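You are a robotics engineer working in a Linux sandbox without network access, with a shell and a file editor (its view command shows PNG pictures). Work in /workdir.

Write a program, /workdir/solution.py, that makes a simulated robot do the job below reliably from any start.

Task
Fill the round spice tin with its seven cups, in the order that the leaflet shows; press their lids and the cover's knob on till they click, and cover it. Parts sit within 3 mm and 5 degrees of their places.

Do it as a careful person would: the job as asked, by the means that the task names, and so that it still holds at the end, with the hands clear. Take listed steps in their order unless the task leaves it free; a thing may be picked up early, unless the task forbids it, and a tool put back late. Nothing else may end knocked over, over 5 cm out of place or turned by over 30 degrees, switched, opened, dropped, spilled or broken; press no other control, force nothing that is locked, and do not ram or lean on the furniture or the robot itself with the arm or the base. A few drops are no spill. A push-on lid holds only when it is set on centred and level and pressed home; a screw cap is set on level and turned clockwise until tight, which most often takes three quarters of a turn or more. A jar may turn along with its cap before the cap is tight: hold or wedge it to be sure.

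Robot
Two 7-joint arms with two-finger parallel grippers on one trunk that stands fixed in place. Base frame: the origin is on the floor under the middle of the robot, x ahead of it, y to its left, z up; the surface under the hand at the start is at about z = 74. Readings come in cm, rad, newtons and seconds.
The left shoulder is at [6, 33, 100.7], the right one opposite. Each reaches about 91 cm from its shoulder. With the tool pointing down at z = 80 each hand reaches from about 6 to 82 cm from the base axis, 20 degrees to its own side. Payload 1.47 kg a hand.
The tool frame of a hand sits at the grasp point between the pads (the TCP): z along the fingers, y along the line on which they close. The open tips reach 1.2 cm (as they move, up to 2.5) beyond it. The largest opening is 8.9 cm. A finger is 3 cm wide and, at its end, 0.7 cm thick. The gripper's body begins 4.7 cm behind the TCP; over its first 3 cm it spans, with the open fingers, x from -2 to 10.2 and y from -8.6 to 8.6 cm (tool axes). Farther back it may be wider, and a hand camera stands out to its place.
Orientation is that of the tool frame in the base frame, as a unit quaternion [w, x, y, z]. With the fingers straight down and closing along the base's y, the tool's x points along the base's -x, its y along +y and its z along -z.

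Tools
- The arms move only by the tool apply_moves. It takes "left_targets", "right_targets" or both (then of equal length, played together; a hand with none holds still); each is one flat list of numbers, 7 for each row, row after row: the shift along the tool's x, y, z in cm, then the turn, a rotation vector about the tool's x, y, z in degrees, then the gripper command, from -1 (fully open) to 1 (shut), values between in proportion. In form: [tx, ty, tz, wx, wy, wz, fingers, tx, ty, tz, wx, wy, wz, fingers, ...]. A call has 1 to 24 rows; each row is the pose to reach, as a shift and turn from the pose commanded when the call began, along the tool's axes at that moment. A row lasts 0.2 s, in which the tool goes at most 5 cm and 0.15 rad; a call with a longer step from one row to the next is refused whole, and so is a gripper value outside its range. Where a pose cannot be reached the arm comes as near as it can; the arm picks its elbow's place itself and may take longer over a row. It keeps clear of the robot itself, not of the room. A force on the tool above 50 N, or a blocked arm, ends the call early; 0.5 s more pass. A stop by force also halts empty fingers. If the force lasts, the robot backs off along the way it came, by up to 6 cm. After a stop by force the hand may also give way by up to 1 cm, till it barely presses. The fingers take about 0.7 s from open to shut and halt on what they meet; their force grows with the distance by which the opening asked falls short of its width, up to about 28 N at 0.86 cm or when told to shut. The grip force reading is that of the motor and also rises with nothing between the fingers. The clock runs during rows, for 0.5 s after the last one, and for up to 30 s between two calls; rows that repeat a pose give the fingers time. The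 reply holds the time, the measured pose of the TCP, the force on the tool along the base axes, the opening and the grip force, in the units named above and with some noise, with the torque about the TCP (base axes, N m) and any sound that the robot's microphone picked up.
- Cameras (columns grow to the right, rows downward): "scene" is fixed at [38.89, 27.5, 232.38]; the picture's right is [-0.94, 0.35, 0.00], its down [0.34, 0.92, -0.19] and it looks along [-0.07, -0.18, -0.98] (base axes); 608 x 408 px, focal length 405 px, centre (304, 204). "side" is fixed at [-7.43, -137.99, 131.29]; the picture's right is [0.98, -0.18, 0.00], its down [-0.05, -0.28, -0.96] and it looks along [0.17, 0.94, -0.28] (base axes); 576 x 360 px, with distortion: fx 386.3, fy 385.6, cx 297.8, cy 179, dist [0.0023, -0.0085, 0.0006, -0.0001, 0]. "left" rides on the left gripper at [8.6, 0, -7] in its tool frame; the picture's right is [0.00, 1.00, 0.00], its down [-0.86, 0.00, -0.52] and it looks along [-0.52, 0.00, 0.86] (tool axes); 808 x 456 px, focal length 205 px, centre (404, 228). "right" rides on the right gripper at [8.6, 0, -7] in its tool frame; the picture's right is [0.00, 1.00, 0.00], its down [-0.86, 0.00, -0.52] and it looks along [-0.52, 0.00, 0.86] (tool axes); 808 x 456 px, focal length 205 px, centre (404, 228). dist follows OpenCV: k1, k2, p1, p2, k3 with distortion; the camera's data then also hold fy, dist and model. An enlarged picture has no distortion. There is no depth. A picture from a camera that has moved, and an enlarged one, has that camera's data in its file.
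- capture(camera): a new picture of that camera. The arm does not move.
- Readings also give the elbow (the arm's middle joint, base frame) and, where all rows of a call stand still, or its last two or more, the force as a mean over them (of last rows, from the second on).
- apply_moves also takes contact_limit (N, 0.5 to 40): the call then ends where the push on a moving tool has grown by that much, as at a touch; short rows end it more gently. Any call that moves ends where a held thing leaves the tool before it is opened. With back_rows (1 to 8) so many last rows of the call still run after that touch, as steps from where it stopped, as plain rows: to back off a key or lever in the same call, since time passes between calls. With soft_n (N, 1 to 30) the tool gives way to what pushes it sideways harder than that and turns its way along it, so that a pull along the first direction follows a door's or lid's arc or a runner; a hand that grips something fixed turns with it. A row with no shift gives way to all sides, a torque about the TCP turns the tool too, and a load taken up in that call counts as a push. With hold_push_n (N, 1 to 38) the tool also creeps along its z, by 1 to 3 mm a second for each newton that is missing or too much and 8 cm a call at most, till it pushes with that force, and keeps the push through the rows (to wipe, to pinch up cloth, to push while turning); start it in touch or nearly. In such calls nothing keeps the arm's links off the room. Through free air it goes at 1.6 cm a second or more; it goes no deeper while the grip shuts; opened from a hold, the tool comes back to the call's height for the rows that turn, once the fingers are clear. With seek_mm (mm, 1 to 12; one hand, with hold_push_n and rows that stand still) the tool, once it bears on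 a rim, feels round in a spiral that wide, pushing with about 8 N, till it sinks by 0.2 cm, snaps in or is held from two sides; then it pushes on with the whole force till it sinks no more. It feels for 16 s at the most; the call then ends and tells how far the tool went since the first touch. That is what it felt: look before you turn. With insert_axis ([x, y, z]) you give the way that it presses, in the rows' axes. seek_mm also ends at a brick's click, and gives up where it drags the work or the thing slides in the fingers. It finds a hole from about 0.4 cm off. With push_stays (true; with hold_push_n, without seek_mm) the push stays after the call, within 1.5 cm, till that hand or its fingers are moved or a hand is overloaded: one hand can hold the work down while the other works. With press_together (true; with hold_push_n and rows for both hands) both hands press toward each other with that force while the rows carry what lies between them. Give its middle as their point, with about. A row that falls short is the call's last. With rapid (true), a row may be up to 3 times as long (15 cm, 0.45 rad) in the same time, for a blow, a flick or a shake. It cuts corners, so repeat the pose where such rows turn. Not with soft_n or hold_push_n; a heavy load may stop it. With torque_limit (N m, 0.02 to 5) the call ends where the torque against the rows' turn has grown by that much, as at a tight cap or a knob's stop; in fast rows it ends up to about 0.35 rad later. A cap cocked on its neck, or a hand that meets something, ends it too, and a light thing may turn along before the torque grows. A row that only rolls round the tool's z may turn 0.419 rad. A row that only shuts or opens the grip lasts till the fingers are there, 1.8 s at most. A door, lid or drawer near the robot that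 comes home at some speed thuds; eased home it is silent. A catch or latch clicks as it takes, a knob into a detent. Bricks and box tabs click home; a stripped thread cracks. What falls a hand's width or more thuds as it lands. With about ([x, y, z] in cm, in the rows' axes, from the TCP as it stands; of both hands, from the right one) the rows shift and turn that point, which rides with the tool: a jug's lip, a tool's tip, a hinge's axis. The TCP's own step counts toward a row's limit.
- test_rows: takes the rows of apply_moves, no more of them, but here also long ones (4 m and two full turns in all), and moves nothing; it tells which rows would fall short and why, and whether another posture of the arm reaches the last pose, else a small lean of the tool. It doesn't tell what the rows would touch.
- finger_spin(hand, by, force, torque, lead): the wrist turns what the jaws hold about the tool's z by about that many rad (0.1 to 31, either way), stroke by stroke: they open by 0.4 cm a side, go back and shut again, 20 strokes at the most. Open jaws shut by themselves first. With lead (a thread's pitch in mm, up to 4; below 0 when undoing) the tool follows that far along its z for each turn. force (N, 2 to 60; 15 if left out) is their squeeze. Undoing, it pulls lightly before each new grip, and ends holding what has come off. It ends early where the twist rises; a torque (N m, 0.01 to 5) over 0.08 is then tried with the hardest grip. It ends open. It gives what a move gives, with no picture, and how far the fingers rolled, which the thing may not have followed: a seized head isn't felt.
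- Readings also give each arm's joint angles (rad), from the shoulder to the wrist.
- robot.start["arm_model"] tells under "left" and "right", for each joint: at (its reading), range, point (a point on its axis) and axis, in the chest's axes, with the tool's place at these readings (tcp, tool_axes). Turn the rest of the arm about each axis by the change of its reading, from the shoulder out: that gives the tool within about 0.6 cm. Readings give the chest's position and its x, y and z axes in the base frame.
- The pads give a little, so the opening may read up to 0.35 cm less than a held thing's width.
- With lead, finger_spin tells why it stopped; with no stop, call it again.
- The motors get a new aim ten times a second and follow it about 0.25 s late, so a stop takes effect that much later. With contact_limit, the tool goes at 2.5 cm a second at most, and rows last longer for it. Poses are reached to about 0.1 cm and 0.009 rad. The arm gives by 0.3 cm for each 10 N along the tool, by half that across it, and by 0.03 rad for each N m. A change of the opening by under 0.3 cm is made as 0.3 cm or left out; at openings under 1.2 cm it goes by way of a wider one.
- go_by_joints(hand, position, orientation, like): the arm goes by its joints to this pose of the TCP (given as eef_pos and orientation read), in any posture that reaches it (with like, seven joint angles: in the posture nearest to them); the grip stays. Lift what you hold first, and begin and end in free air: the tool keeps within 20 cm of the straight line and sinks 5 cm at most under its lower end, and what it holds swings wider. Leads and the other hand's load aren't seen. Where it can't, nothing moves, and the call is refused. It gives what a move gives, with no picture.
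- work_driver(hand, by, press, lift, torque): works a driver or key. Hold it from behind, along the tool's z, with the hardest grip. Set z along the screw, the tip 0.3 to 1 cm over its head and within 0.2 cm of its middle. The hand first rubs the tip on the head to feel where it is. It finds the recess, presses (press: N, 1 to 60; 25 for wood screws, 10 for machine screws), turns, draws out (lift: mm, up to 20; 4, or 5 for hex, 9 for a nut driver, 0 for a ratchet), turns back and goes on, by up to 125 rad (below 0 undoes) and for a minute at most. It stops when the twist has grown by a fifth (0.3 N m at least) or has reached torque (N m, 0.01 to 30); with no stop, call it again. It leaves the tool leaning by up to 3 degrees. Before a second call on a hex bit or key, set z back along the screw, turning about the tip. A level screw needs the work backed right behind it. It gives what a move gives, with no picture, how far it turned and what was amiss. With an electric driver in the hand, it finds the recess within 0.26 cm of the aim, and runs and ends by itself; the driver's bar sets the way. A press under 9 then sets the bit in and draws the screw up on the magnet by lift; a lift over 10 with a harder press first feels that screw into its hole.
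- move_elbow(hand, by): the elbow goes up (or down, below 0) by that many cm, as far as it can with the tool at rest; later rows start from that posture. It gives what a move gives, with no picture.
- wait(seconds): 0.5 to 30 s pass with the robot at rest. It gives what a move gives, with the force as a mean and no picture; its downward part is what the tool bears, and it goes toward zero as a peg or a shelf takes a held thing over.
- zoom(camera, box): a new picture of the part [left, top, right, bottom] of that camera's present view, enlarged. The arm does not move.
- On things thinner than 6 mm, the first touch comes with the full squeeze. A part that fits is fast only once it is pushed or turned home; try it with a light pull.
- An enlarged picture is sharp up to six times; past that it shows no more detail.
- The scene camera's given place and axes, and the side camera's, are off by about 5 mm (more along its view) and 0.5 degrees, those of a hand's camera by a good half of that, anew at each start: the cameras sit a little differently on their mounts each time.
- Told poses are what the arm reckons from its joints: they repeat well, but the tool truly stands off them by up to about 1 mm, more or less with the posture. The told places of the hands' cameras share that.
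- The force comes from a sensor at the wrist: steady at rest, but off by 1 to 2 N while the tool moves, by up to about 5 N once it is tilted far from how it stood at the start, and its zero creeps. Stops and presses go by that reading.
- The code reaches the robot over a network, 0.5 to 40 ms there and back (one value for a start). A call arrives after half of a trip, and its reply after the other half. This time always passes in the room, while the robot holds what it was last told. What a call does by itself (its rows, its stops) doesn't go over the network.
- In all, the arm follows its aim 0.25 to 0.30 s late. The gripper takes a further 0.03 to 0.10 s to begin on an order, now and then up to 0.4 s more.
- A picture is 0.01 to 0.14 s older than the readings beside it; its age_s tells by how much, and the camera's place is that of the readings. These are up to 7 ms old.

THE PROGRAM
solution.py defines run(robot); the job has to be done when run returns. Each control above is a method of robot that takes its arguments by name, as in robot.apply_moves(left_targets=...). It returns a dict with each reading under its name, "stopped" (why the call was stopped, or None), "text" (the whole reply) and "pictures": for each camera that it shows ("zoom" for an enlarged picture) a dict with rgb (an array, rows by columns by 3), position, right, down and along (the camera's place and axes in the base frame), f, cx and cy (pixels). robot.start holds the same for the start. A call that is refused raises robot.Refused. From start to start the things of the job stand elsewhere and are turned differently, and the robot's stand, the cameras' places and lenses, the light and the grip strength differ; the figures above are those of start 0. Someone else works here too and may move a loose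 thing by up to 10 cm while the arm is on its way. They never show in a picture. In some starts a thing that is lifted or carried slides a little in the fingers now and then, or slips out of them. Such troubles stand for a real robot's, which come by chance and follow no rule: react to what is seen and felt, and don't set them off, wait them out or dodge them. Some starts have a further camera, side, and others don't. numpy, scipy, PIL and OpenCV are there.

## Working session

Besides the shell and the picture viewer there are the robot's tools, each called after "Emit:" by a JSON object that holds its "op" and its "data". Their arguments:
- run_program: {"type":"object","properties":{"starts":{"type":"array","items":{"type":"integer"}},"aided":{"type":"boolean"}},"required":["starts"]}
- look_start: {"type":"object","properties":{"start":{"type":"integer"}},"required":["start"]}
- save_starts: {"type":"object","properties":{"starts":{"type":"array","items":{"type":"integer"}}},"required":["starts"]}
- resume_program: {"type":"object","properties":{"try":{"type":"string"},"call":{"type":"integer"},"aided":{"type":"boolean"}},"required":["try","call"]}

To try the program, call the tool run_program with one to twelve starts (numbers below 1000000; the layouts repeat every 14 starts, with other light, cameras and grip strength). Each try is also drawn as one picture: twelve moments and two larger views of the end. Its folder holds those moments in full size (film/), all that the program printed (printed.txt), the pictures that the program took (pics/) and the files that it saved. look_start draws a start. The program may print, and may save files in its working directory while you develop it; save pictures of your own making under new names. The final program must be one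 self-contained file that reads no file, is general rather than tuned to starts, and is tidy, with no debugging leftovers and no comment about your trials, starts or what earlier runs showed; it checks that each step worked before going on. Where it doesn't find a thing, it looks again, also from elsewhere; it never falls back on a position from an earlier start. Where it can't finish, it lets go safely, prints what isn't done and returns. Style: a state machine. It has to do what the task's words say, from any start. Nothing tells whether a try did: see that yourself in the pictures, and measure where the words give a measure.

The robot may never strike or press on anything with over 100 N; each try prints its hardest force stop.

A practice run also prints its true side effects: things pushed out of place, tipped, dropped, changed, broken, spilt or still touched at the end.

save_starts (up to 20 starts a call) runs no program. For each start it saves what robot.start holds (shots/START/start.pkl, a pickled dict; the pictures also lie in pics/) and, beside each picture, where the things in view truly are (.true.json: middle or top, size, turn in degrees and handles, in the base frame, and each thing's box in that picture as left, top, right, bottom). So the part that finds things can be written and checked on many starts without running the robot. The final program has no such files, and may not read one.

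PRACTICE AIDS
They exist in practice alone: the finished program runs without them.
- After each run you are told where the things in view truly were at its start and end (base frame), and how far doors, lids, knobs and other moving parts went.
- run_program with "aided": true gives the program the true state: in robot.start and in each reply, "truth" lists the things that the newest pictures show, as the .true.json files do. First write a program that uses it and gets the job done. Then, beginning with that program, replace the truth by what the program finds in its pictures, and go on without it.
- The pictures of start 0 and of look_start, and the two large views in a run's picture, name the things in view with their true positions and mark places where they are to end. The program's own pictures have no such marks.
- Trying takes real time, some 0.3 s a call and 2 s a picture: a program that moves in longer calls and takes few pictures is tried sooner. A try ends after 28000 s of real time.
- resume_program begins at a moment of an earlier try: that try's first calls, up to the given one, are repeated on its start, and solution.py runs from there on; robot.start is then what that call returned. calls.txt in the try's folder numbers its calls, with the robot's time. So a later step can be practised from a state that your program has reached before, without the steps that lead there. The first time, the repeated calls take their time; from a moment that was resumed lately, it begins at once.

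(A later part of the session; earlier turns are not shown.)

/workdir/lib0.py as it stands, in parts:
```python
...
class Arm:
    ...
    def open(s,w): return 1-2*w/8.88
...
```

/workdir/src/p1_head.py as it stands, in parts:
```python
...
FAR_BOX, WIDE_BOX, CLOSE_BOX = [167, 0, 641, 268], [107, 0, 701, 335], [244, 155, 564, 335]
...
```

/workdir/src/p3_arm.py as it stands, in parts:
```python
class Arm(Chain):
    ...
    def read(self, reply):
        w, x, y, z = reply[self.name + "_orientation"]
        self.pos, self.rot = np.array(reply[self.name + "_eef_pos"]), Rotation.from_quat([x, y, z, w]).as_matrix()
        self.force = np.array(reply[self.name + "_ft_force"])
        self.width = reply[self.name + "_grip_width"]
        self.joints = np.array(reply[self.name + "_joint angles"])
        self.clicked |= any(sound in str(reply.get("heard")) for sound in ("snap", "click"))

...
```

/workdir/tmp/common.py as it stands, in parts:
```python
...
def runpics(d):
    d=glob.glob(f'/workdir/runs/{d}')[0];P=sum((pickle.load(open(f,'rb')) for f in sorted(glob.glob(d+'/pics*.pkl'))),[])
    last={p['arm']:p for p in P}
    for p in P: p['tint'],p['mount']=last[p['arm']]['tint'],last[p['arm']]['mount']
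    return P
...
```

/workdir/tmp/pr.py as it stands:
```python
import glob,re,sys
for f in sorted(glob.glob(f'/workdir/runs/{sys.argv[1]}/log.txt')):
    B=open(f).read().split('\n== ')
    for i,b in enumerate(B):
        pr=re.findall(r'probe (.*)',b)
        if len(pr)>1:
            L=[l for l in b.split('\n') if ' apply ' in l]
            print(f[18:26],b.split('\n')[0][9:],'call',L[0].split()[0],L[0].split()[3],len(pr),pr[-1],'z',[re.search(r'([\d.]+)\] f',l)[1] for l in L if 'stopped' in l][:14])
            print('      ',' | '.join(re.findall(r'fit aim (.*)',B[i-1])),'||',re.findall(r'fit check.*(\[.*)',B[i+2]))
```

Emit:
{"op": "run_program", "data": {"starts": [200,2], "aided": true}}

```text
start 200: the program ran to its end; ended at 997 s after 680 calls; force stops 0; side effects: none; picture: runs/022_start200/film.png
truly, at the start (base frame, cm): turmeric cup middle [52.2, -3.8, 76.0], turned 126.0 degrees; chilli powder cup middle [67.6, -12.6, 76.0], turned 103.0 degrees; urad dal cup middle [59.1, -19.6, 76.0], turned 95.0 degrees; mustard seed cup middle [46.4, 18.2, 76.0], turned -127.0 degrees; masoor dal cup middle [60.1, -11.4, 76.0], turned 107.0 degrees; cardamom cup middle [49.9, 4.0, 76.0], turned 158.0 degrees; cumin cup middle [80.3, 3.7, 76.0], turned -19.0 degrees; big steel cover middle [68.5, 36.6, 75.2], turned 91.0 degrees; window cup lid middle [51.1, 27.0, 75.0], turned 106.0 degrees; window cup lid middle [37.6, 30.4, 75.0], turned -2.0 degrees; window cup lid middle [40.6, 43.6, 75.0], turned 91.0 degrees; window cup lid middle [51.0, -20.5, 75.0], turned -11.0 degrees; window cup lid middle [76.3, -16.8, 75.0], turned 97.0 degrees; window cup lid middle [77.8, -4.8, 75.0], turned 22.0 degrees; window cup lid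 middle [92.0, -23.7, 75.0], turned 132.0 degrees; black cover knob middle [45.3, -8.8, 75.4], turned -167.0 degrees
truly, at the end (base frame, cm): turmeric cup middle [64.1, 13.2, 76.4], turned 146.0 degrees; chilli powder cup middle [64.5, 7.0, 76.4], turned 164.0 degrees; urad dal cup middle [69.7, 10.5, 76.4], turned 100.0 degrees; mustard seed cup middle [69.1, 16.6, 76.4], turned -73.0 degrees; masoor dal cup middle [63.6, 19.4, 76.4], turned 63.0 degrees; cardamom cup middle [58.4, 15.7, 76.4], turned 160.0 degrees; cumin cup middle [58.9, 9.5, 76.4], turned 154.0 degrees; big steel cover middle [64.0, 13.1, 80.8], turned 69.0 degrees; window cup lid middle [69.1, 16.6, 78.7], turned 98.0 degrees; window cup lid middle [69.7, 10.5, 78.7], turned -16.0 degrees; window cup lid middle [58.9, 9.5, 78.7], turned 51.0 degrees; window cup lid middle [64.1, 13.2, 78.7], turned 20.0 degrees; window cup lid middle [58.4, 15.7, 78.7], turned 126.0 degrees; window cup lid middle [64.5, 7.0, 78.7], turned 46.0 degrees; window cup lid middle [63.6, 19.4, 78.7], turned -142.0 degrees; black cover knob middle [64.0, 13.1, 82.3], turned -139.0 degrees
[call 137] In grasp: the right arm was stopped in row 5 (right hand): the held thing left the tool.
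The tin is filled and covered.
calls 680 clock 996.7

start 2: the program ran to its end; ended at 1358 s after 911 calls; force stops 0; side effects: none; picture: runs/022_start2/film.png
truly, at the start (base frame, cm): turmeric cup middle [45.0, -11.0, 76.0], turned 144.0 degrees; chilli powder cup middle [91.5, -15.7, 76.0], turned 138.0 degrees; urad dal cup middle [51.5, -28.6, 76.0], turned -176.0 degrees; mustard seed cup middle [42.3, 15.1, 76.0], turned -86.0 degrees; masoor dal cup middle [56.0, -19.0, 76.0], turned -145.0 degrees; cardamom cup middle [54.3, -10.8, 76.0], turned 84.0 degrees; cumin cup middle [35.0, -26.2, 76.0], turned 4.0 degrees; big steel cover middle [66.3, 28.9, 75.2], turned 92.0 degrees; window cup lid middle [33.9, 15.9, 75.0], turned 35.0 degrees; window cup lid middle [36.0, 36.4, 75.0], turned -145.0 degrees; window cup lid middle [47.2, 36.8, 75.0], turned 143.0 degrees; window cup lid middle [66.4, -18.6, 75.0], turned 60.0 degrees; window cup lid middle [69.8, -30.3, 75.0], turned 42.0 degrees; window cup lid middle [75.7, -14.6, 75.0], turned 105.0 degrees; window cup lid middle [44.1, -20.8, 75.0], turned -72.0 degrees; black cover knob middle [89.3, -29.8, 75.4], turned -98.0 degrees
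truly, at the end (base frame, cm): turmeric cup middle [59.2, 4.1, 76.4], turned 165.0 degrees; chilli powder cup middle [59.2, -2.2, 76.4], turned -113.0 degrees; urad dal cup middle [64.6, 1.0, 76.4], turned 138.0 degrees; mustard seed cup middle [64.5, 7.0, 76.4], turned -27.0 degrees; masoor dal cup middle [59.1, 10.1, 76.4], turned -71.0 degrees; cardamom cup middle [53.8, 6.9, 76.4], turned 104.0 degrees; cumin cup middle [53.8, 0.9, 76.4], turned 12.0 degrees; big steel cover middle [59.1, 3.9, 80.8], turned 68.0 degrees; window cup lid middle [59.2, -2.2, 78.7], turned 33.0 degrees; window cup lid middle [59.1, 10.1, 78.7], turned -174.0 degrees; window cup lid middle [53.8, 6.9, 78.7], turned 109.0 degrees; window cup lid middle [64.5, 7.0, 78.7], turned 81.0 degrees; window cup lid middle [53.8, 0.9, 78.7], turned 75.0 degrees; window cup lid middle [59.2, 4.1, 78.7], turned 125.0 degrees; window cup lid middle [64.6, 1.0, 78.7], turned -60.0 degrees; black cover knob middle [59.1, 3.9, 82.3], turned -82.0 degrees
[call 777] In set_down: the knob does not go into its place.
The tin is filled and covered.
calls 911 clock 1358.3
```

```bash
cd /workdir; python3 tmp/pr.py '022*' | cut -c1-330; grep -h "fit approach\|fit aim" runs/022*/log.txt | sort -k5 -n | head -5 | cut -c1-70; python3 - <<'EOF'
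exec(open('/workdir/tmp/common.py').read())
for s in (200,2): print([(p['call'],p['things'][p['thing']][1],int(p['lean'])) for p in runpics(f'022_start{s}') if p['state']=='aim' and p['box']==WIDE_BOX and (p['lean']>32 or p['things'][p['thing']][1]=='knob')])
EOF
grep -B14 "!! the knob" runs/022_start2/log.txt | cut -c1-110
```

```text
start2/l cumin [ 34.95 -26.17  74.  ] call 201 r 5 [-0.26  0.  ] z ['80.69', '80.68', '81.02', '81.01', '80.76', '80.78', '80.65', '80.6', '79.3', '79.29']
       tin share 0.57 swell 0.101 slant 0.06 [59.16  3.83 74.  ] | cup share 0.61 swell -0.0 slant 0.73 [51.85  0.01 83.39] || ['[53.8   0.73 74.4 ]']
start2/l knob [ 89.12 -29.87  74.  ] call 627 r 37 [ 0.37 -0.13] z ['78.82', '78.82', '78.81', '78.81', '78.81', '78.81', '78.81', '78.83', '78.81', '78.81', '78.82', '78.82', '78.82', '78.82']
       cover share 0.79 swell -0.067 slant 0.44 [66.25 28.64 74.  ] | knob share 1.19 swell -0.004 slant 0.18 [62.81 21.34 83.8 ] || []
   fit aim lid share 0.33 swell 0.033 slant 0.14 [59.82 12.01 83.31]
   fit aim tin share 0.51 swell 0.054 slant 0.04 [63.99 13.17 74.  ]
   fit aim cup share 0.54 swell 0.059 slant 0.73 [62.12 13.8  83.45]
   fit aim tin share 0.54 swell 0.048 slant 0.06 [59.15  3.81 74.  ]
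   fit aim cup share 0.56 swell -0.048 slant 0.72 [63.2  21.27 83.47]
[(582, 'lid', 55), (624, 'knob', 0)]
[(145, 'chilli', 55), (625, 'knob', 55), (848, 'knob', 55)]
766 1143.4 apply r [65.75, 26.69, 79.54] f [-1.0, 0.4, -0.6] tq [0.0, -0.11, -0.1] w 2.73 q    
767 1146.3 apply r [65.79, 26.7, 78.81] f [-1.0, 0.3, 0.2] tq [-0.01, -0.14, -0.09] w 2.73 q  stopped in row 1
768 1147.7 apply r [65.79, 26.71, 78.81] f [-0.9, 0.5, 0.3] tq [-0.01, -0.13, -0.1] w 2.73 q  stopped in row 4
769 1148.4 apply r [65.78, 26.68, 79.41] f [-0.9, 0.3, -0.9] tq [0.0, -0.13, -0.11] w 2.73 q    
   probe [ 0.3  -0.25]
770 1149.2 apply r [65.84, 26.77, 79.52] f [-1.4, 0.1, -0.7] tq [0.0, -0.15, -0.13] w 2.73 q    
771 1152.0 apply r [65.87, 26.78, 78.84] f [-0.9, 0.2, 0.1] tq [0.0, -0.12, -0.09] w 2.73 q  stopped in row 11
772 1153.4 apply r [65.86, 26.79, 78.83] f [-0.9, 0.3, 0.2] tq [0.02, -0.13, -0.09] w 2.73 q  stopped in row 4
773 1154.2 apply r [65.77, 26.85, 79.41] f [-1.1, 0.7, -1.0] tq [-0.01, -0.17, -0.15] w 2.73 q    
   probe [ 0.37 -0.13]
774 1155.0 apply r [66.03, 26.88, 79.57] f [-1.3, 0.2, 0.2] tq [0.0, -0.13, -0.12] w 2.73 q    
775 1157.7 apply r [65.98, 26.91, 78.81] f [-0.8, 0.4, 0.1] tq [-0.01, -0.14, -0.11] w 2.73 q  stopped in row 
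776 1159.1 apply r [65.98, 26.92, 78.81] f [-0.9, 0.4, 0.3] tq [0.01, -0.15, -0.11] w 2.73 q  stopped in row 4
777 1159.8 apply r [65.98, 26.9, 79.39] f [-0.8, 0.3, -1.0] tq [0.0, -0.13, -0.1] w 2.73 q    
!! the knob does not go into its place
```

```bash
cd /workdir && wc -l src/*.py && cat src/p1_head.py src/p2*.py
```

```text
  131 src/p1_head.py
   94 src/p2_chain.py
   90 src/p3_arm.py
  203 src/p4_view.py
  215 src/p5_scene.py
  175 src/p6_plan.py
  296 src/p7_job.py
 1204 total
"""Fill the spice tin as its leaflet shows, press the lids and the knob home, and cover the tin.

Lengths are in cm, forces in N, and angles in degrees unless they are joint angles.
"""
from collections import Counter, namedtuple
from dataclasses import dataclass

import cv2
import numpy as np
from scipy.ndimage import gaussian_filter1d
from scipy.optimize import least_squares
from scipy.spatial.transform import Rotation

TABLE = 74.0
WORK_AREA = np.array([[22.0, -60.0], [102.0, 78.0]])
MOUNT_SPREAD = np.array([0.3, 0.3, 0.3, 0.006, 0.006, 0.006, 0.01])    # a camera's shift, turn and change of scale
UP = np.array([0.0, 0.0, 1.0])
FULLY_OPEN = 8.88

# The tint of each spice: brightness, red over green and blue over green, as logarithms against the table's.
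SPICES = {
    "turmeric": (0.1, 0.43, -1.44),
    "mustard": (-0.6, 0.19, 0.08),
    "urad": (0.7, 0.14, -0.07),
    "chilli": (-0.25, 1.27, -0.12),
    "cumin": (-0.1, 0.38, -0.37),
    "cardamom": (0.05, -0.12, -0.56),
    "masoor": (0.15, 0.77, -0.54),
}
TINTS = {"table": (-0.1, 0.0, 0.0), "white": (0.8, 0.11, 0.02), "black": (-0.4, 0.1, 0.06), **SPICES}

# The circle by which each kind of thing is found: its radius, its height over the thing's foot,
# and whether the picture grows brighter (1), darker (-1) or either (0) on crossing it outward.
Ring = namedtuple("Ring", "radius height contrast")
RINGS = {
    "cup": Ring(2.27, 3.92, 0),
    "lid": Ring(1.9, 0.95, 1),
    "knob": Ring(1.4, 2.6, 0),
    "cover": Ring(9.92, 1.13, -1),
    "tin": Ring(9.65, 6.55, -1),
}
# The circles that make up each kind's outline from close by.
OUTLINES = {
    "cup": [Ring(2.2, 4.0, 0)],
    "lid": [Ring(2.01, 1.02, 1), Ring(2.51, 1.02, -1)],
    "knob": [Ring(1.4, 2.35, 1), Ring(1.12, 2.7, 0), Ring(1.4, 1.3, 1), Ring(1.03, 0, 1)],
    "cover": [RINGS["cover"]],
    "tin": [RINGS["tin"]],
}
WELL = Ring(2.5, 2.1, 0)
WELL_PITCH = 6.18

# The leaflet: turmeric goes in the middle, then the others go round it clockwise from the back left.
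# Each has the bearing of its well from the middle of the tin.
LEAFLET = {"turmeric": None, "mustard": 30, "urad": -30, "chilli": -90, "cumin": -150, "cardamom": 150, "masoor": 90}

# Each kind as upright cylinders (radius, top).
BODIES = {
    "cup": [(2.3, 4.0)],
    "lid": [(2.55, 0.95), (0.65, 2.0)],
    "knob": [(1.4, 2.7)],
    "cover": [(10.1, 1.35), (0.4, 2.3)],
    "tin": [(9.65, 2.1)],
}

# How each kind is held: its width there, the room added for the open fingers, the height that no corner of a
# finger may pass, and the lowest and highest that the finger tips may be at its axis. Heights are over its foot.
Hold = namedtuple("Hold", "width room floor low high")
HOLDS = {
    "cup": Hold(4.6, 1.1, 1.5, 2.5, 2.6),
    "lid": Hold(1.3, 1.4, 1.05, 1.05, 1.3),
    "knob": Hold(2.8, 1.4, 0.4, 0.9, 1.3),
    "cover": Hold(2.8, 1.4, 1.75, 2.0, 2.6),
    "top": Hold(0.0, 0.0, 0.0, 0.0, 0.1),
}

# How each kind goes on what takes it: the heights of its foot, over the other's, where it begins to enter
# and where it comes to rest, the play between them, and how much farther it goes as it clicks.
Fit = namedtuple("Fit", "entry rest play click")
FITS = {
    "cup": Fit(2.1, 0.4, 0.2, 0.0),
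    "lid": Fit(4.0, 3.45, 0.1, 0.15),
    "knob": Fit(2.35, 1.4, 0.1, 0.1),
    "cover": Fit(6.55, 5.6, 0.15, 0.0),
}
CARRY_HEIGHT = TABLE + 9.5
LEAST_ROOM = 0.6
HARDEST_PRESS = 40.0

# The parts of a hand camera's picture that are used: clear of the fingers, all before the gripper's body,
# and round what the fingers hold.
FAR_BOX, WIDE_BOX, CLOSE_BOX = [167, 0, 641, 268], [107, 0, 701, 335], [244, 155, 564, 335]


class Trouble(Exception):
    """A step did not go as it should."""


def unit(angle):
    """Level unit vectors (x, y) for directions in degrees."""
    angle = np.radians(angle)
    return np.stack([np.cos(angle), np.sin(angle)], -1)


def bearing(vector):
    return np.degrees(np.arctan2(vector[..., 1], vector[..., 0]))


def wrap(angle, period=360.0):
    return (angle + period / 2) % period - period / 2


def length(vector):
    return np.linalg.norm(vector, axis=-1)


def at_height(xy, z):
    xy = np.asarray(xy, float)[..., :2]
    return np.concatenate([xy, np.broadcast_to(z, xy.shape[:-1])[..., None]], -1)


def attitude(yaw, lean):
    """Tool axes: the camera stands out toward yaw, and the fingers lean that way from straight down."""
    yaw, lean = np.broadcast_arrays(np.radians(yaw), np.radians(lean))
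    cy, sy, cl, sl = np.cos(yaw), np.sin(yaw), np.cos(lean), np.sin(lean)
    rows = [[cy * cl, sy, cy * sl], [sy * cl, -cy, sy * sl], [sl, 0 * sl, -cl]]
    return np.moveaxis(np.array(rows), (0, 1), (-2, -1))


def yaw_and_lean(rot):
    return bearing(rot[:2, 1]) + 90, bearing(np.array([-rot[2, 2], rot[2, 0]]))


# ---------------------------------------------------------------------------------------------
# The arms

class Chain:
    """The kinematics of one arm. Its postures keep the elbow turned in, away from what is beside the robot."""

    def __init__(self, start, side):
        model = start["arm_model"][side]
        origin, chest = np.array(start["chest position"]), np.array(start["chest axes"])
        self.side = 1 if side == "left" else -1
        self.rest = np.array(model["at"])
        self.limits = np.array(model["range"]) + [0.12, -0.12]
        self.points = origin + np.array(model["point"]) @ chest
        self.axes = np.array(model["axis"]) @ chest
        self.axes /= length(self.axes)[:, None]
        self.tcp = origin + np.array(model["tcp"]) @ chest
        self.tool = (np.array(model["tool_axes"]) @ chest).T
        self.shoulder = self.points[1]

    def heading(self, point):
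        return bearing(np.asarray(point)[..., :2] - self.shoulder[:2])

    def reach(self, point):
        return length(np.asarray(point)[..., :2] - self.shoulder[:2])

    def forward(self, joints):
        """For rows of joint angles: the TCP, the tool's axes, and each joint's point and axis."""
        count = len(joints)
        rot, shift = np.tile(np.eye(3), (count, 1, 1)), np.zeros((count, 3))
        points, axes = np.zeros((2, count, 7, 3))
        for i in range(7):
            points[:, i], axes[:, i] = rot @ self.points[i] + shift, rot @ self.axes[i]
            turn = Rotation.from_rotvec(axes[:, i] * (joints[:, [i]] - self.rest[i])).as_matrix()
            rot = turn @ rot
            shift = np.einsum("nij,nj->ni", turn, shift - points[:, i]) + points[:, i]
        return rot @ self.tcp + shift, rot @ self.tool, points, axes

    def solve(self, poses):
        """For rows of poses (x, y, z, yaw, lean): the joint angles, and whether they reach the pose with ease."""
        poses = np.atleast_2d(poses)
        pos, rot = poses[:, :3], attitude(poses[:, 3], poses[:, 4])
        heading = self.heading(pos)
        joints = np.tile([-1.5, -0.55, 1.6, 1.6, 0.5, 1.0, 0.0], (len(poses), 1))
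        joints[:, 0] -= self.side * np.radians(heading)
        joints[:, 6] += self.side * np.radians(wrap(poses[:, 3] - heading))
        jac = np.zeros((len(poses), 14, 7))
        for _ in range(24):
            tcp, tool, points, axes = self.forward(joints)
            miss = np.c_[(pos - tcp) / 50, Rotation.from_matrix(rot @ tool.transpose(0, 2, 1)).as_rotvec()]
            jac[:, :6] = np.concatenate([np.cross(axes, tcp[:, None] - points) / 50, axes], 2).transpose(0, 2, 1)
            swivel = 0.02 * (0.45 * self.side - axes[:, 3, 2])
            jac[:, 6, :3] = 0.02 * np.cross(axes[:, :3], axes[:, [3]])[..., 2]
            excess = np.clip(joints, *(self.limits + [0.15, -0.15]).T) - joints
            weight = 0.03 * (excess != 0) + [0, 0, 0, 0, 0.004, 0, 0]
            excess[:, 4] = -joints[:, 4]
            jac[:, 7:] = weight[:, None] * np.eye(7)
            gradient = np.einsum("nij,ni->nj", jac, np.c_[miss, swivel, weight * excess])
            step = np.linalg.solve(jac.transpose(0, 2, 1) @ jac + 1e-4 * np.eye(7), gradient[..., None])[..., 0]
            joints += step / np.maximum(1, length(step) / 0.4)[:, None]
            flipped = joints[:, 5] < 0
            joints[flipped, 4:] = joints[flipped, 4:] * [1, -1, 1] + [np.pi, 0, np.pi]
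            joints[:, 4], joints[:, 6] = wrap(joints[:, 4], 2 * np.pi), wrap(joints[:, 6], 2 * np.pi)
        within = ((joints > self.limits[:, 0]) & (joints < self.limits[:, 1])).all(1)
        return joints, within & (length(miss) < 0.004) & (joints[:, 3] > 0.4) & (joints[:, 5] > 0.08)

    def sweep(self, poses):
        """Close-set poses through the given ones, swinging round the shoulder; the wrist rolls within its range."""
        poses = np.array(poses, float)
        heading = self.heading(poses)
        polar = np.c_[heading, self.reach(poses), poses[:, 2], wrap(poses[:, 3] - heading), poses[:, 4]]
        legs = [polar[:1]]
        for a, b in zip(polar, polar[1:]):
            count = int(length((b - a) / [2.5, 2.5, 2.5, 10, 5])) + 1
            legs.append(np.linspace(a, b, count + 1)[1:])
        heading, reach, z, roll, lean = np.vstack(legs).T
        return np.c_[self.shoulder[:2] + reach[:, None] * unit(heading), z, heading + roll, lean]

    def stages(self, poses, joints):
        """The poses to stop at so that moves by the joints keep the tool on the path and level."""
        course = np.c_[poses[:, :3], attitude(poses[:, 3], poses[:, 4])[:, 2]]
        stops = [0]
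        while stops[-1] < len(poses) - 1:
            first = stops[-1]
            for last in range(len(poses) - 1, first, -1):
                tcp, tool, _, _ = self.forward(np.linspace(joints[first], joints[last], 9))
                fine = np.linspace(first, last, 60)
                path = np.column_stack([np.interp(fine, np.arange(len(poses)), values) for values in course.T])
                stray, tilt = length(tcp[:, None] - path[:, :3]), length(tool[:, None, 2] - path[:, 3:])
                if np.maximum(stray / 1.5, tilt / 0.06).min(1).max() < 1:
                    break
            stops.append(last)
        return stops[1:]
```

```bash
cd /workdir && ls; ls tmp; cat tmp/build.sh; cat tmp/sub.py
```

```text
data
exp.py
kinlib.py
lib0.py
lib1.py
pics
runs
shots
solution.py
src
src_v16
src_v19
start0
tmp
vis0.py
a.png
b.png
build.sh
cal0L.npy
cmp.py
common.py
d1.py
d10.py
d2.py
d3.py
d4.py
d5.py
d6.py
d7.py
d8.py
d9.py
drop.py
e1.py
e10.py
e11.py
e12.py
e13.py
e2.py
e3.py
e4.py
e5.py
e6.py
e7.py
e8.py
e9.py
ed.py
expA.py
f1.py
f2.py
f3.py
f4.py
f5.py
f6.py
f7.py
f8.py
f9.py
g.png
g1.py
g2.png
g2.py
g3.py
g4.py
grid.py
h1.py
ik.py
kin.py
kin2.py
l1.py
m0.png
m1.png
mont.py
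o.txt
o1.txt
o2.txt
plan.sh
pr.py
r79.png
r80.png
r81.png
show.sh
st.py
sub.py
t1.py
t2.py
tail.py
why.py
cd /workdir; cat src/p*.py tmp/tail.py | sed "s/^FAULTS=()/FAULTS=($1)/" > solution.py; python3 -c "import ast;ast.parse(open('solution.py').read())"
def sub(f,a,b):
    f='/workdir/src/'+f;s=open(f).read();assert s.count(a)==1,(f,a,s.count(a));open(f,'w').write(s.replace(a,b))
def cut(f,a,b,new):
    f='/workdir/src/'+f;s=open(f).read();i=s.index(a);j=s.index(b,i) if b else len(s);open(f,'w').write(s[:i]+new+s[j:])
```

```bash
cd /workdir && cat src/p3*.py src/p4*.py
```

```text
class Arm(Chain):
    """One arm with its gripper and camera. A pose is (x, y, z, yaw, lean)."""

    def __init__(self, robot, side):
        super().__init__(robot.start, side)
        self.robot, self.name = robot, side
        self.mount_error, self.table_tint = np.zeros_like(MOUNT_SPREAD), None
        self.clicked, self.hindrance = False, None
        self.rest_pose = np.array([28, 33 * self.side, 106, 0, 0])
        self.read(robot.start)
        self.opening = self.width
        self.aim, self.aim_rot = self.pos, self.rot
        self.yaw, self.lean = yaw_and_lean(self.rot)

    @property
    def pose(self):
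        return np.r_[self.aim, self.yaw, self.lean]

    @property
    def resting(self):
        return length(self.pose - self.rest_pose) < 1

    def read(self, reply):
        w, x, y, z = reply[self.name + "_orientation"]
        self.pos, self.rot = np.array(reply[self.name + "_eef_pos"]), Rotation.from_quat([x, y, z, w]).as_matrix()
        self.force = np.array(reply[self.name + "_ft_force"])
        self.width = reply[self.name + "_grip_width"]
        self.joints = np.array(reply[self.name + "_joint angles"])
        self.clicked |= any(sound in str(reply.get("heard")) for sound in ("snap", "click"))

    def settle(self, reply):
        """Take in a reply. After a stop the robot's aim is the pose that it got to."""
        self.read(reply)
        if reply["stopped"] or "out of reach" in reply["text"]:
            self.aim, self.aim_rot = self.pos, self.rot
            self.hindrance = f"the {self.name} arm was " + (reply["stopped"] or "out of reach").split(";")[0]
            return False
        return True

    def go(self, pose):
        """Go to a pose by the joints."""
        pos, (yaw, lean) = np.array(pose[:3], float), pose[3:]
        x, y, z, w = Rotation.from_matrix(attitude(yaw, lean)).as_quat()
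        reply = self.robot.go_by_joints(hand=self.name, position=pos.tolist(), orientation=[w, x, y, z],
                                        like=self.solve(pose)[0][0].tolist())
        self.aim, self.aim_rot, self.yaw, self.lean = pos, attitude(yaw, lean), yaw, lean
        if not self.settle(reply):
            self.yaw, self.lean = yaw_and_lean(self.rot)
            raise Trouble(self.hindrance)

    def follow(self, poses):
        """Travel through free air along close-set poses."""
        joints, _ = self.solve(poses)
        joints[0] = self.joints
        for stop in self.stages(poses, joints):
            self.go(poses[stop])

    def move(self, pos=None, opening=None, step=2.0, rest=0, **options):
        """Move in a straight line with the attitude kept. Returns whether the move ran to its end."""
        pos = self.aim if pos is None else np.array(pos, float)
        self.opening = self.opening if opening is None else opening
        fingers = np.clip(1 - 2 * self.opening / FULLY_OPEN, -1, 1)
        for goal in np.linspace(self.aim, pos, int(length(pos - self.aim) / step / 23) + 2)[1:]:
            rot = attitude(self.yaw, self.lean)
            turn = Rotation.from_matrix(self.aim_rot.T @ rot).as_rotvec(degrees=True)
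            count = int(min(24 - rest, max(length(goal - self.aim) / step, length(turn) / 6) + 1))
            shares = np.minimum(1, np.arange(1, count + rest + 1) / count)
            rows = np.c_[np.outer(shares, np.r_[(goal - self.aim) @ self.aim_rot, turn]), np.full(len(shares), fingers)]
            reply = self.robot.apply_moves(**{self.name + "_targets": rows.ravel().tolist()}, **options)
            self.aim, self.aim_rot = goal, rot
            if not self.settle(reply):
                return False
        return True

    def nudge(self, pos):
        """Make a small, careful move, reckoned from where the tool is measured to be."""
        self.aim = self.pos
        self.move(pos, step=0.2, contact_limit=4)

    def lower(self, z, step):
        """Go straight down to a height, or until the tool touches something twice at one height."""
        while True:
            before = self.pos[2]
            if self.move(at_height(self.aim, z), step=step, contact_limit=3) or self.pos[2] > before - 0.1:
                return

    def look(self, box):
        return View(self.robot.zoom(camera=self.name, box=box)["pictures"]["zoom"], self)


# ---------------------------------------------------------------------------------------------
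# Pictures

SPOKES = 72


def circle(centre, radius, count):
    """Points on level circles round a centre (x, y, z); the last two axes are (angle, xyz)."""
    spokes = at_height(unit(np.arange(count) * 360 / count), 0.0)
    return np.asarray(centre)[..., None, :] + np.asarray(radius)[..., None, None] * spokes


def level_grid(low, high, cell, z):
    x, y = np.meshgrid(np.arange(low[0], high[0], cell), np.arange(low[1], high[1], cell), indexing="ij")
    return at_height(np.stack([x, y], -1), z)


def likeness(tints, name):
    """How like the named tint these are: 0 to 1."""
    tint = np.array(TINTS[name])
    spread = np.r_[0.5, [0.055 + 0.12 * length(tint[1:])] * 2]
    return np.exp(-0.5 * (((tints - tint) / spread) ** 2).sum(-1) ** 2 / 2)


class Sighting(namedtuple("Sighting", "kind name pixel score view")):
    """A thing on the table as one picture shows it."""

    @property
    def xy(self):
        return self.view.cast(self.pixel, TABLE + RINGS[self.kind].height)[:2]


class View:
    """A hand camera's picture. Its place takes in what is known of the error of the camera's mount."""

    def __init__(self, picture, arm):
        self.arm = arm
        self.told_place = np.array(picture["position"])
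        self.told_axes = Rotation.from_matrix(np.c_[picture["right"], picture["down"], picture["along"]]).as_matrix()
        self.focal, self.centre = picture["f"], np.array([picture["cx"], picture["cy"]]) - 0.5
        self.colour = np.log(cv2.GaussianBlur(np.float32(picture["rgb"]), (0, 0), 0.7) + 8)
        self.size = np.array(self.colour.shape[1::-1])
        red, green, blue = cv2.split(self.colour)
        chroma = cv2.GaussianBlur(cv2.merge([red - green, blue - green]), (0, 0), 1.3)
        self.tints = np.dstack([self.colour.mean(2), chroma])
        self.fingers = np.zeros(self.size[::-1], np.uint8)
        for side in (1, -1):
            corners = self.project(arm.pos + finger_points(arm.width) * [1, side, 1] @ arm.rot.T)
            cv2.fillConvexPoly(self.fingers, cv2.convexHull(np.int32(corners)), 255)

    def frame(self):
        """The camera's place, axes and focal length."""
        shift, turn, scale = np.split(self.arm.mount_error, [3, 6])
        axes = self.told_axes @ cv2.Rodrigues(turn)[0]
        return self.told_place + self.told_axes @ shift, axes, self.focal * (1 + scale[0])

    def project(self, points):
        place, axes, focal = self.frame()
        local = (points - place) @ axes
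        return self.centre + focal * local[..., :2] / np.maximum(local[..., 2:], 0.01)

    def cast(self, pixels, z):
        """Where the rays of these pixels meet the level z."""
        place, axes, focal = self.frame()
        rays = at_height((pixels - self.centre) / focal, 1.0) @ axes.T
        return place + rays * ((z - place[2]) / np.minimum(rays[..., 2], -0.01))[..., None]

    def shows(self, points, margin=3):
        pixels = self.project(points)
        return ((pixels > margin) & (pixels < self.size - margin)).all(-1)

    def slant(self, point):
        """How far from straight down the camera looks at a point, as a slope."""
        return length((point - self.told_place)[:2]) / (self.told_place - point)[2]

    def sample(self, points, image):
        """The image's values at a two-dimensional array of points."""
        pixels = np.clip(self.project(points), -10, 2000).astype(np.float32)
        return cv2.remap(image, pixels, None, cv2.INTER_LINEAR, borderMode=cv2.BORDER_REPLICATE)

    def tint(self, centre, radii):
        """The tints, against the table's, on circles round a point: (radius, angle, tint)."""
        return self.sample(circle(centre, np.array(radii), 36), self.tints) - self.arm.table_tint

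    def round_spots(self, ring, low, high):
        """The points between two corners round which the picture's edges run in a circle like this ring."""
        cell = 0.15 if ring.radius < 5 else 0.3
        z = TABLE + ring.height
        corners = self.cast(self.size * [[0, 0], [0, 1], [1, 0], [1, 1]], z)[:, :2]
        low = np.maximum(low, corners.min(0)) - ring.radius
        high = np.minimum(high, corners.max(0)) + ring.radius
        if (high - low).min() < 2 * ring.radius:
            return []
        grid = level_grid(low, high, cell, z)
        colour = self.sample(grid, self.colour)
        dx, dy = (cv2.Sobel(colour, cv2.CV_32F, *order, scale=1 / 8) for order in ((0, 1), (1, 0)))
        xx, yy, xy = (cv2.GaussianBlur(t.mean(2), (0, 0), 0.8) for t in (dx * dx, dy * dy, dx * dy))
        weight = np.float32(self.shows(grid)) / (xx + yy + 0.035 ** 2)
        span = np.arange(-int(ring.radius / cell) - 3, int(ring.radius / cell) + 4)
        spokes = span[:, None] + 1j * span
        band = np.exp(-0.5 * ((abs(spokes) - ring.radius / cell) / 0.8) ** 2)
        kernel = band / band.sum() * np.exp(2j * np.angle(spokes))
        roundness = (cv2.filter2D((xx - yy) * weight, -1, np.float32(kernel.real))
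                     + cv2.filter2D(2 * xy * weight, -1, np.float32(kernel.imag)))
        return grid[(roundness > 0.35) & (roundness == cv2.dilate(roundness, np.ones((9, 9))))]

    def clear(self, points):
        """Whether each of an array of points is in the picture and not behind a finger."""
        return self.shows(points) & (self.sample(points, self.fingers) == 0)

    def bared(self, foot, ring, rings):
        """For each spoke of one of a thing's rings, whether no higher ring hides it."""
        pixels = self.project(circle(foot + ring.height * UP, ring.radius, SPOKES))
        return np.all([(length((self.cast(pixels, foot[2] + height) - foot)[:, :2]) > radius) | (height <= ring.height)
                       for radius, height, _ in rings], 0)

    def edge(self, foot, ring, band, rings):
        """The pixels of the strongest edge within a band round one of a thing's rings, spoke by spoke."""
        centre = foot + ring.height * UP
        step = length(centre - self.told_place) / self.focal / 3
        points = circle(centre, ring.radius + np.arange(-band, band, step), SPOKES)
        slope = gaussian_filter1d(self.sample(points, self.colour), 2.5, axis=0, order=1, mode="nearest")
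        strength = ring.contrast * slope.mean(2) if ring.contrast else length(slope) / 1.7
        best = strength.argmax(0), np.arange(SPOKES)
        good = (best[0] > 1) & (best[0] < len(points) - 2) & (strength[best] > 0.008)
        return self.project(points[best][good & self.clear(points).all(0) & self.bared(foot, ring, rings)])

    def outline(self, feet, rings, reach=0.2):
        """For each of some places close together, how well a thing's rings there would follow the picture's edges."""
        feet, score = np.atleast_2d(feet), 0.0
        for ring in rings:
            points = circle(feet[:, None] + ring.height * UP, ring.radius + np.array([-reach, 0, reach]), SPOKES)
            colours = self.sample(points.reshape(-1, SPOKES, 3), self.colour)
            inner, on, outer = colours.reshape(points.shape).swapaxes(0, 1)
            if ring.contrast:
                across = np.maximum(0, 1.7 * ring.contrast * (outer - inner).mean(-1))
            else:
                across = np.maximum(length(outer - on), length(on - inner))
            along = length(on - np.roll(on, 2, 1))
            seen = self.clear(points[:, 1]) & self.bared(feet.mean(0), ring, rings)
            score += (across / (across + along + 0.15) * seen).mean(1)
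        return score

    def search(self, feet, rings):
        """Of many places, the one where a thing's outline best suits the picture."""
        feet = feet.reshape(-1, 3)
        return feet[self.outline(feet, rings, 0.1).argmax()]

    def fit(self, foot, rings, bands, spread=(2, 2, 0.001, 0.15), swell=0.0):
        """Refine where a thing is from the edges of its outline. Its swell is by what share it looks too large;
        the spread tells how far x, y, z and swell may be off. Returns foot, swell and the share of a ring found."""
        eye, start = self.frame()[0], np.r_[foot, swell]
        guess, share = start, 0.0
        for band in bands:
            sized = [ring._replace(radius=ring.radius * (1 + guess[3])) for ring in rings]
            edges = [self.edge(guess[:3], ring, band, sized) for ring in sized]
            if sum(map(len, edges)) < 12:
                return start[:3], swell, 0.0
            slopes = (self.cast(np.vstack(edges), eye[2] - 1) - eye)[:, :2]
            radii, heights, _ = np.repeat(rings, [len(edge) for edge in edges], 0).T

            def gaps(values):
                points = eye[:2] + slopes * (eye[2] - values[2] - heights)[:, None]
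                return length(points - values[:2]) - radii * (1 + values[3])

            guess = least_squares(lambda v: np.r_[0.4 * np.arcsinh(gaps(v) * 6 / band), (v - start) / spread],
                                  guess, xtol=1e-6).x
            share = (abs(gaps(guess)) < 0.1).sum() / SPOKES
        return guess[:3], guess[3], share

    def appraise(self, kind, centre):
        """What a round spot shows, if it is of this kind, and how much it looks the part: 0 to 1."""
        if kind == "cup":
            inside, outside = self.tint(centre, [0.5, 1.0, 1.4, 1.8]), self.tint(centre, [2.8, 3.0])
            scores = {name: likeness(inside, name).mean() - likeness(outside, name).mean() for name in SPICES}
            return max(scores.items(), key=lambda item: item[1])
        if kind == "lid":
            window, ring, outside = (likeness(self.tint(centre, r), "white") for r in ([1.5], [2.15], [3.4]))
            return kind, ring.mean() - 0.35 * window.mean() - 0.7 * outside.mean()
        if kind == "knob":
            inside, outside = self.tint(centre, [0.2, 0.6, 1.0]), self.tint(centre, [2.0])
            return kind, likeness(inside, "black").mean() * min(1, 1.6 * likeness(outside, "table").mean())
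        inside = self.tint(centre, np.linspace(2, 8, 25))
        steel = ((inside[..., 0] > -0.1) & (abs(inside[..., 1] - 0.07) < 0.15)).mean()
        plain = np.exp(-(np.abs(np.diff(inside[..., 0], axis=0)).mean() / 0.03) ** 2)
        return kind, steel * plain if kind == "cover" else min(1, 2 * steel) * (1 - plain)

    def sightings(self, kinds, low=WORK_AREA[0], high=WORK_AREA[1]):
        """The things of these kinds that the picture shows on the table."""
        found = []
        for kind in kinds:
            ring = RINGS[kind]
            for spot in self.round_spots(ring, low, high):
                if self.appraise(kind, spot)[1] > 0.2:
                    foot, swell, share = self.fit(at_height(spot, TABLE), [ring], (0.45, 0.2))
                    centre = foot + ring.height * UP
                    name, score = self.appraise(kind, centre)
                    score *= min(1, share / 0.55) * np.exp(-(swell * ring.radius / 0.3) ** 2)
                    if score > 0.25:
                        found.append(Sighting(kind, name, self.project(centre), score, self))
        return found
```

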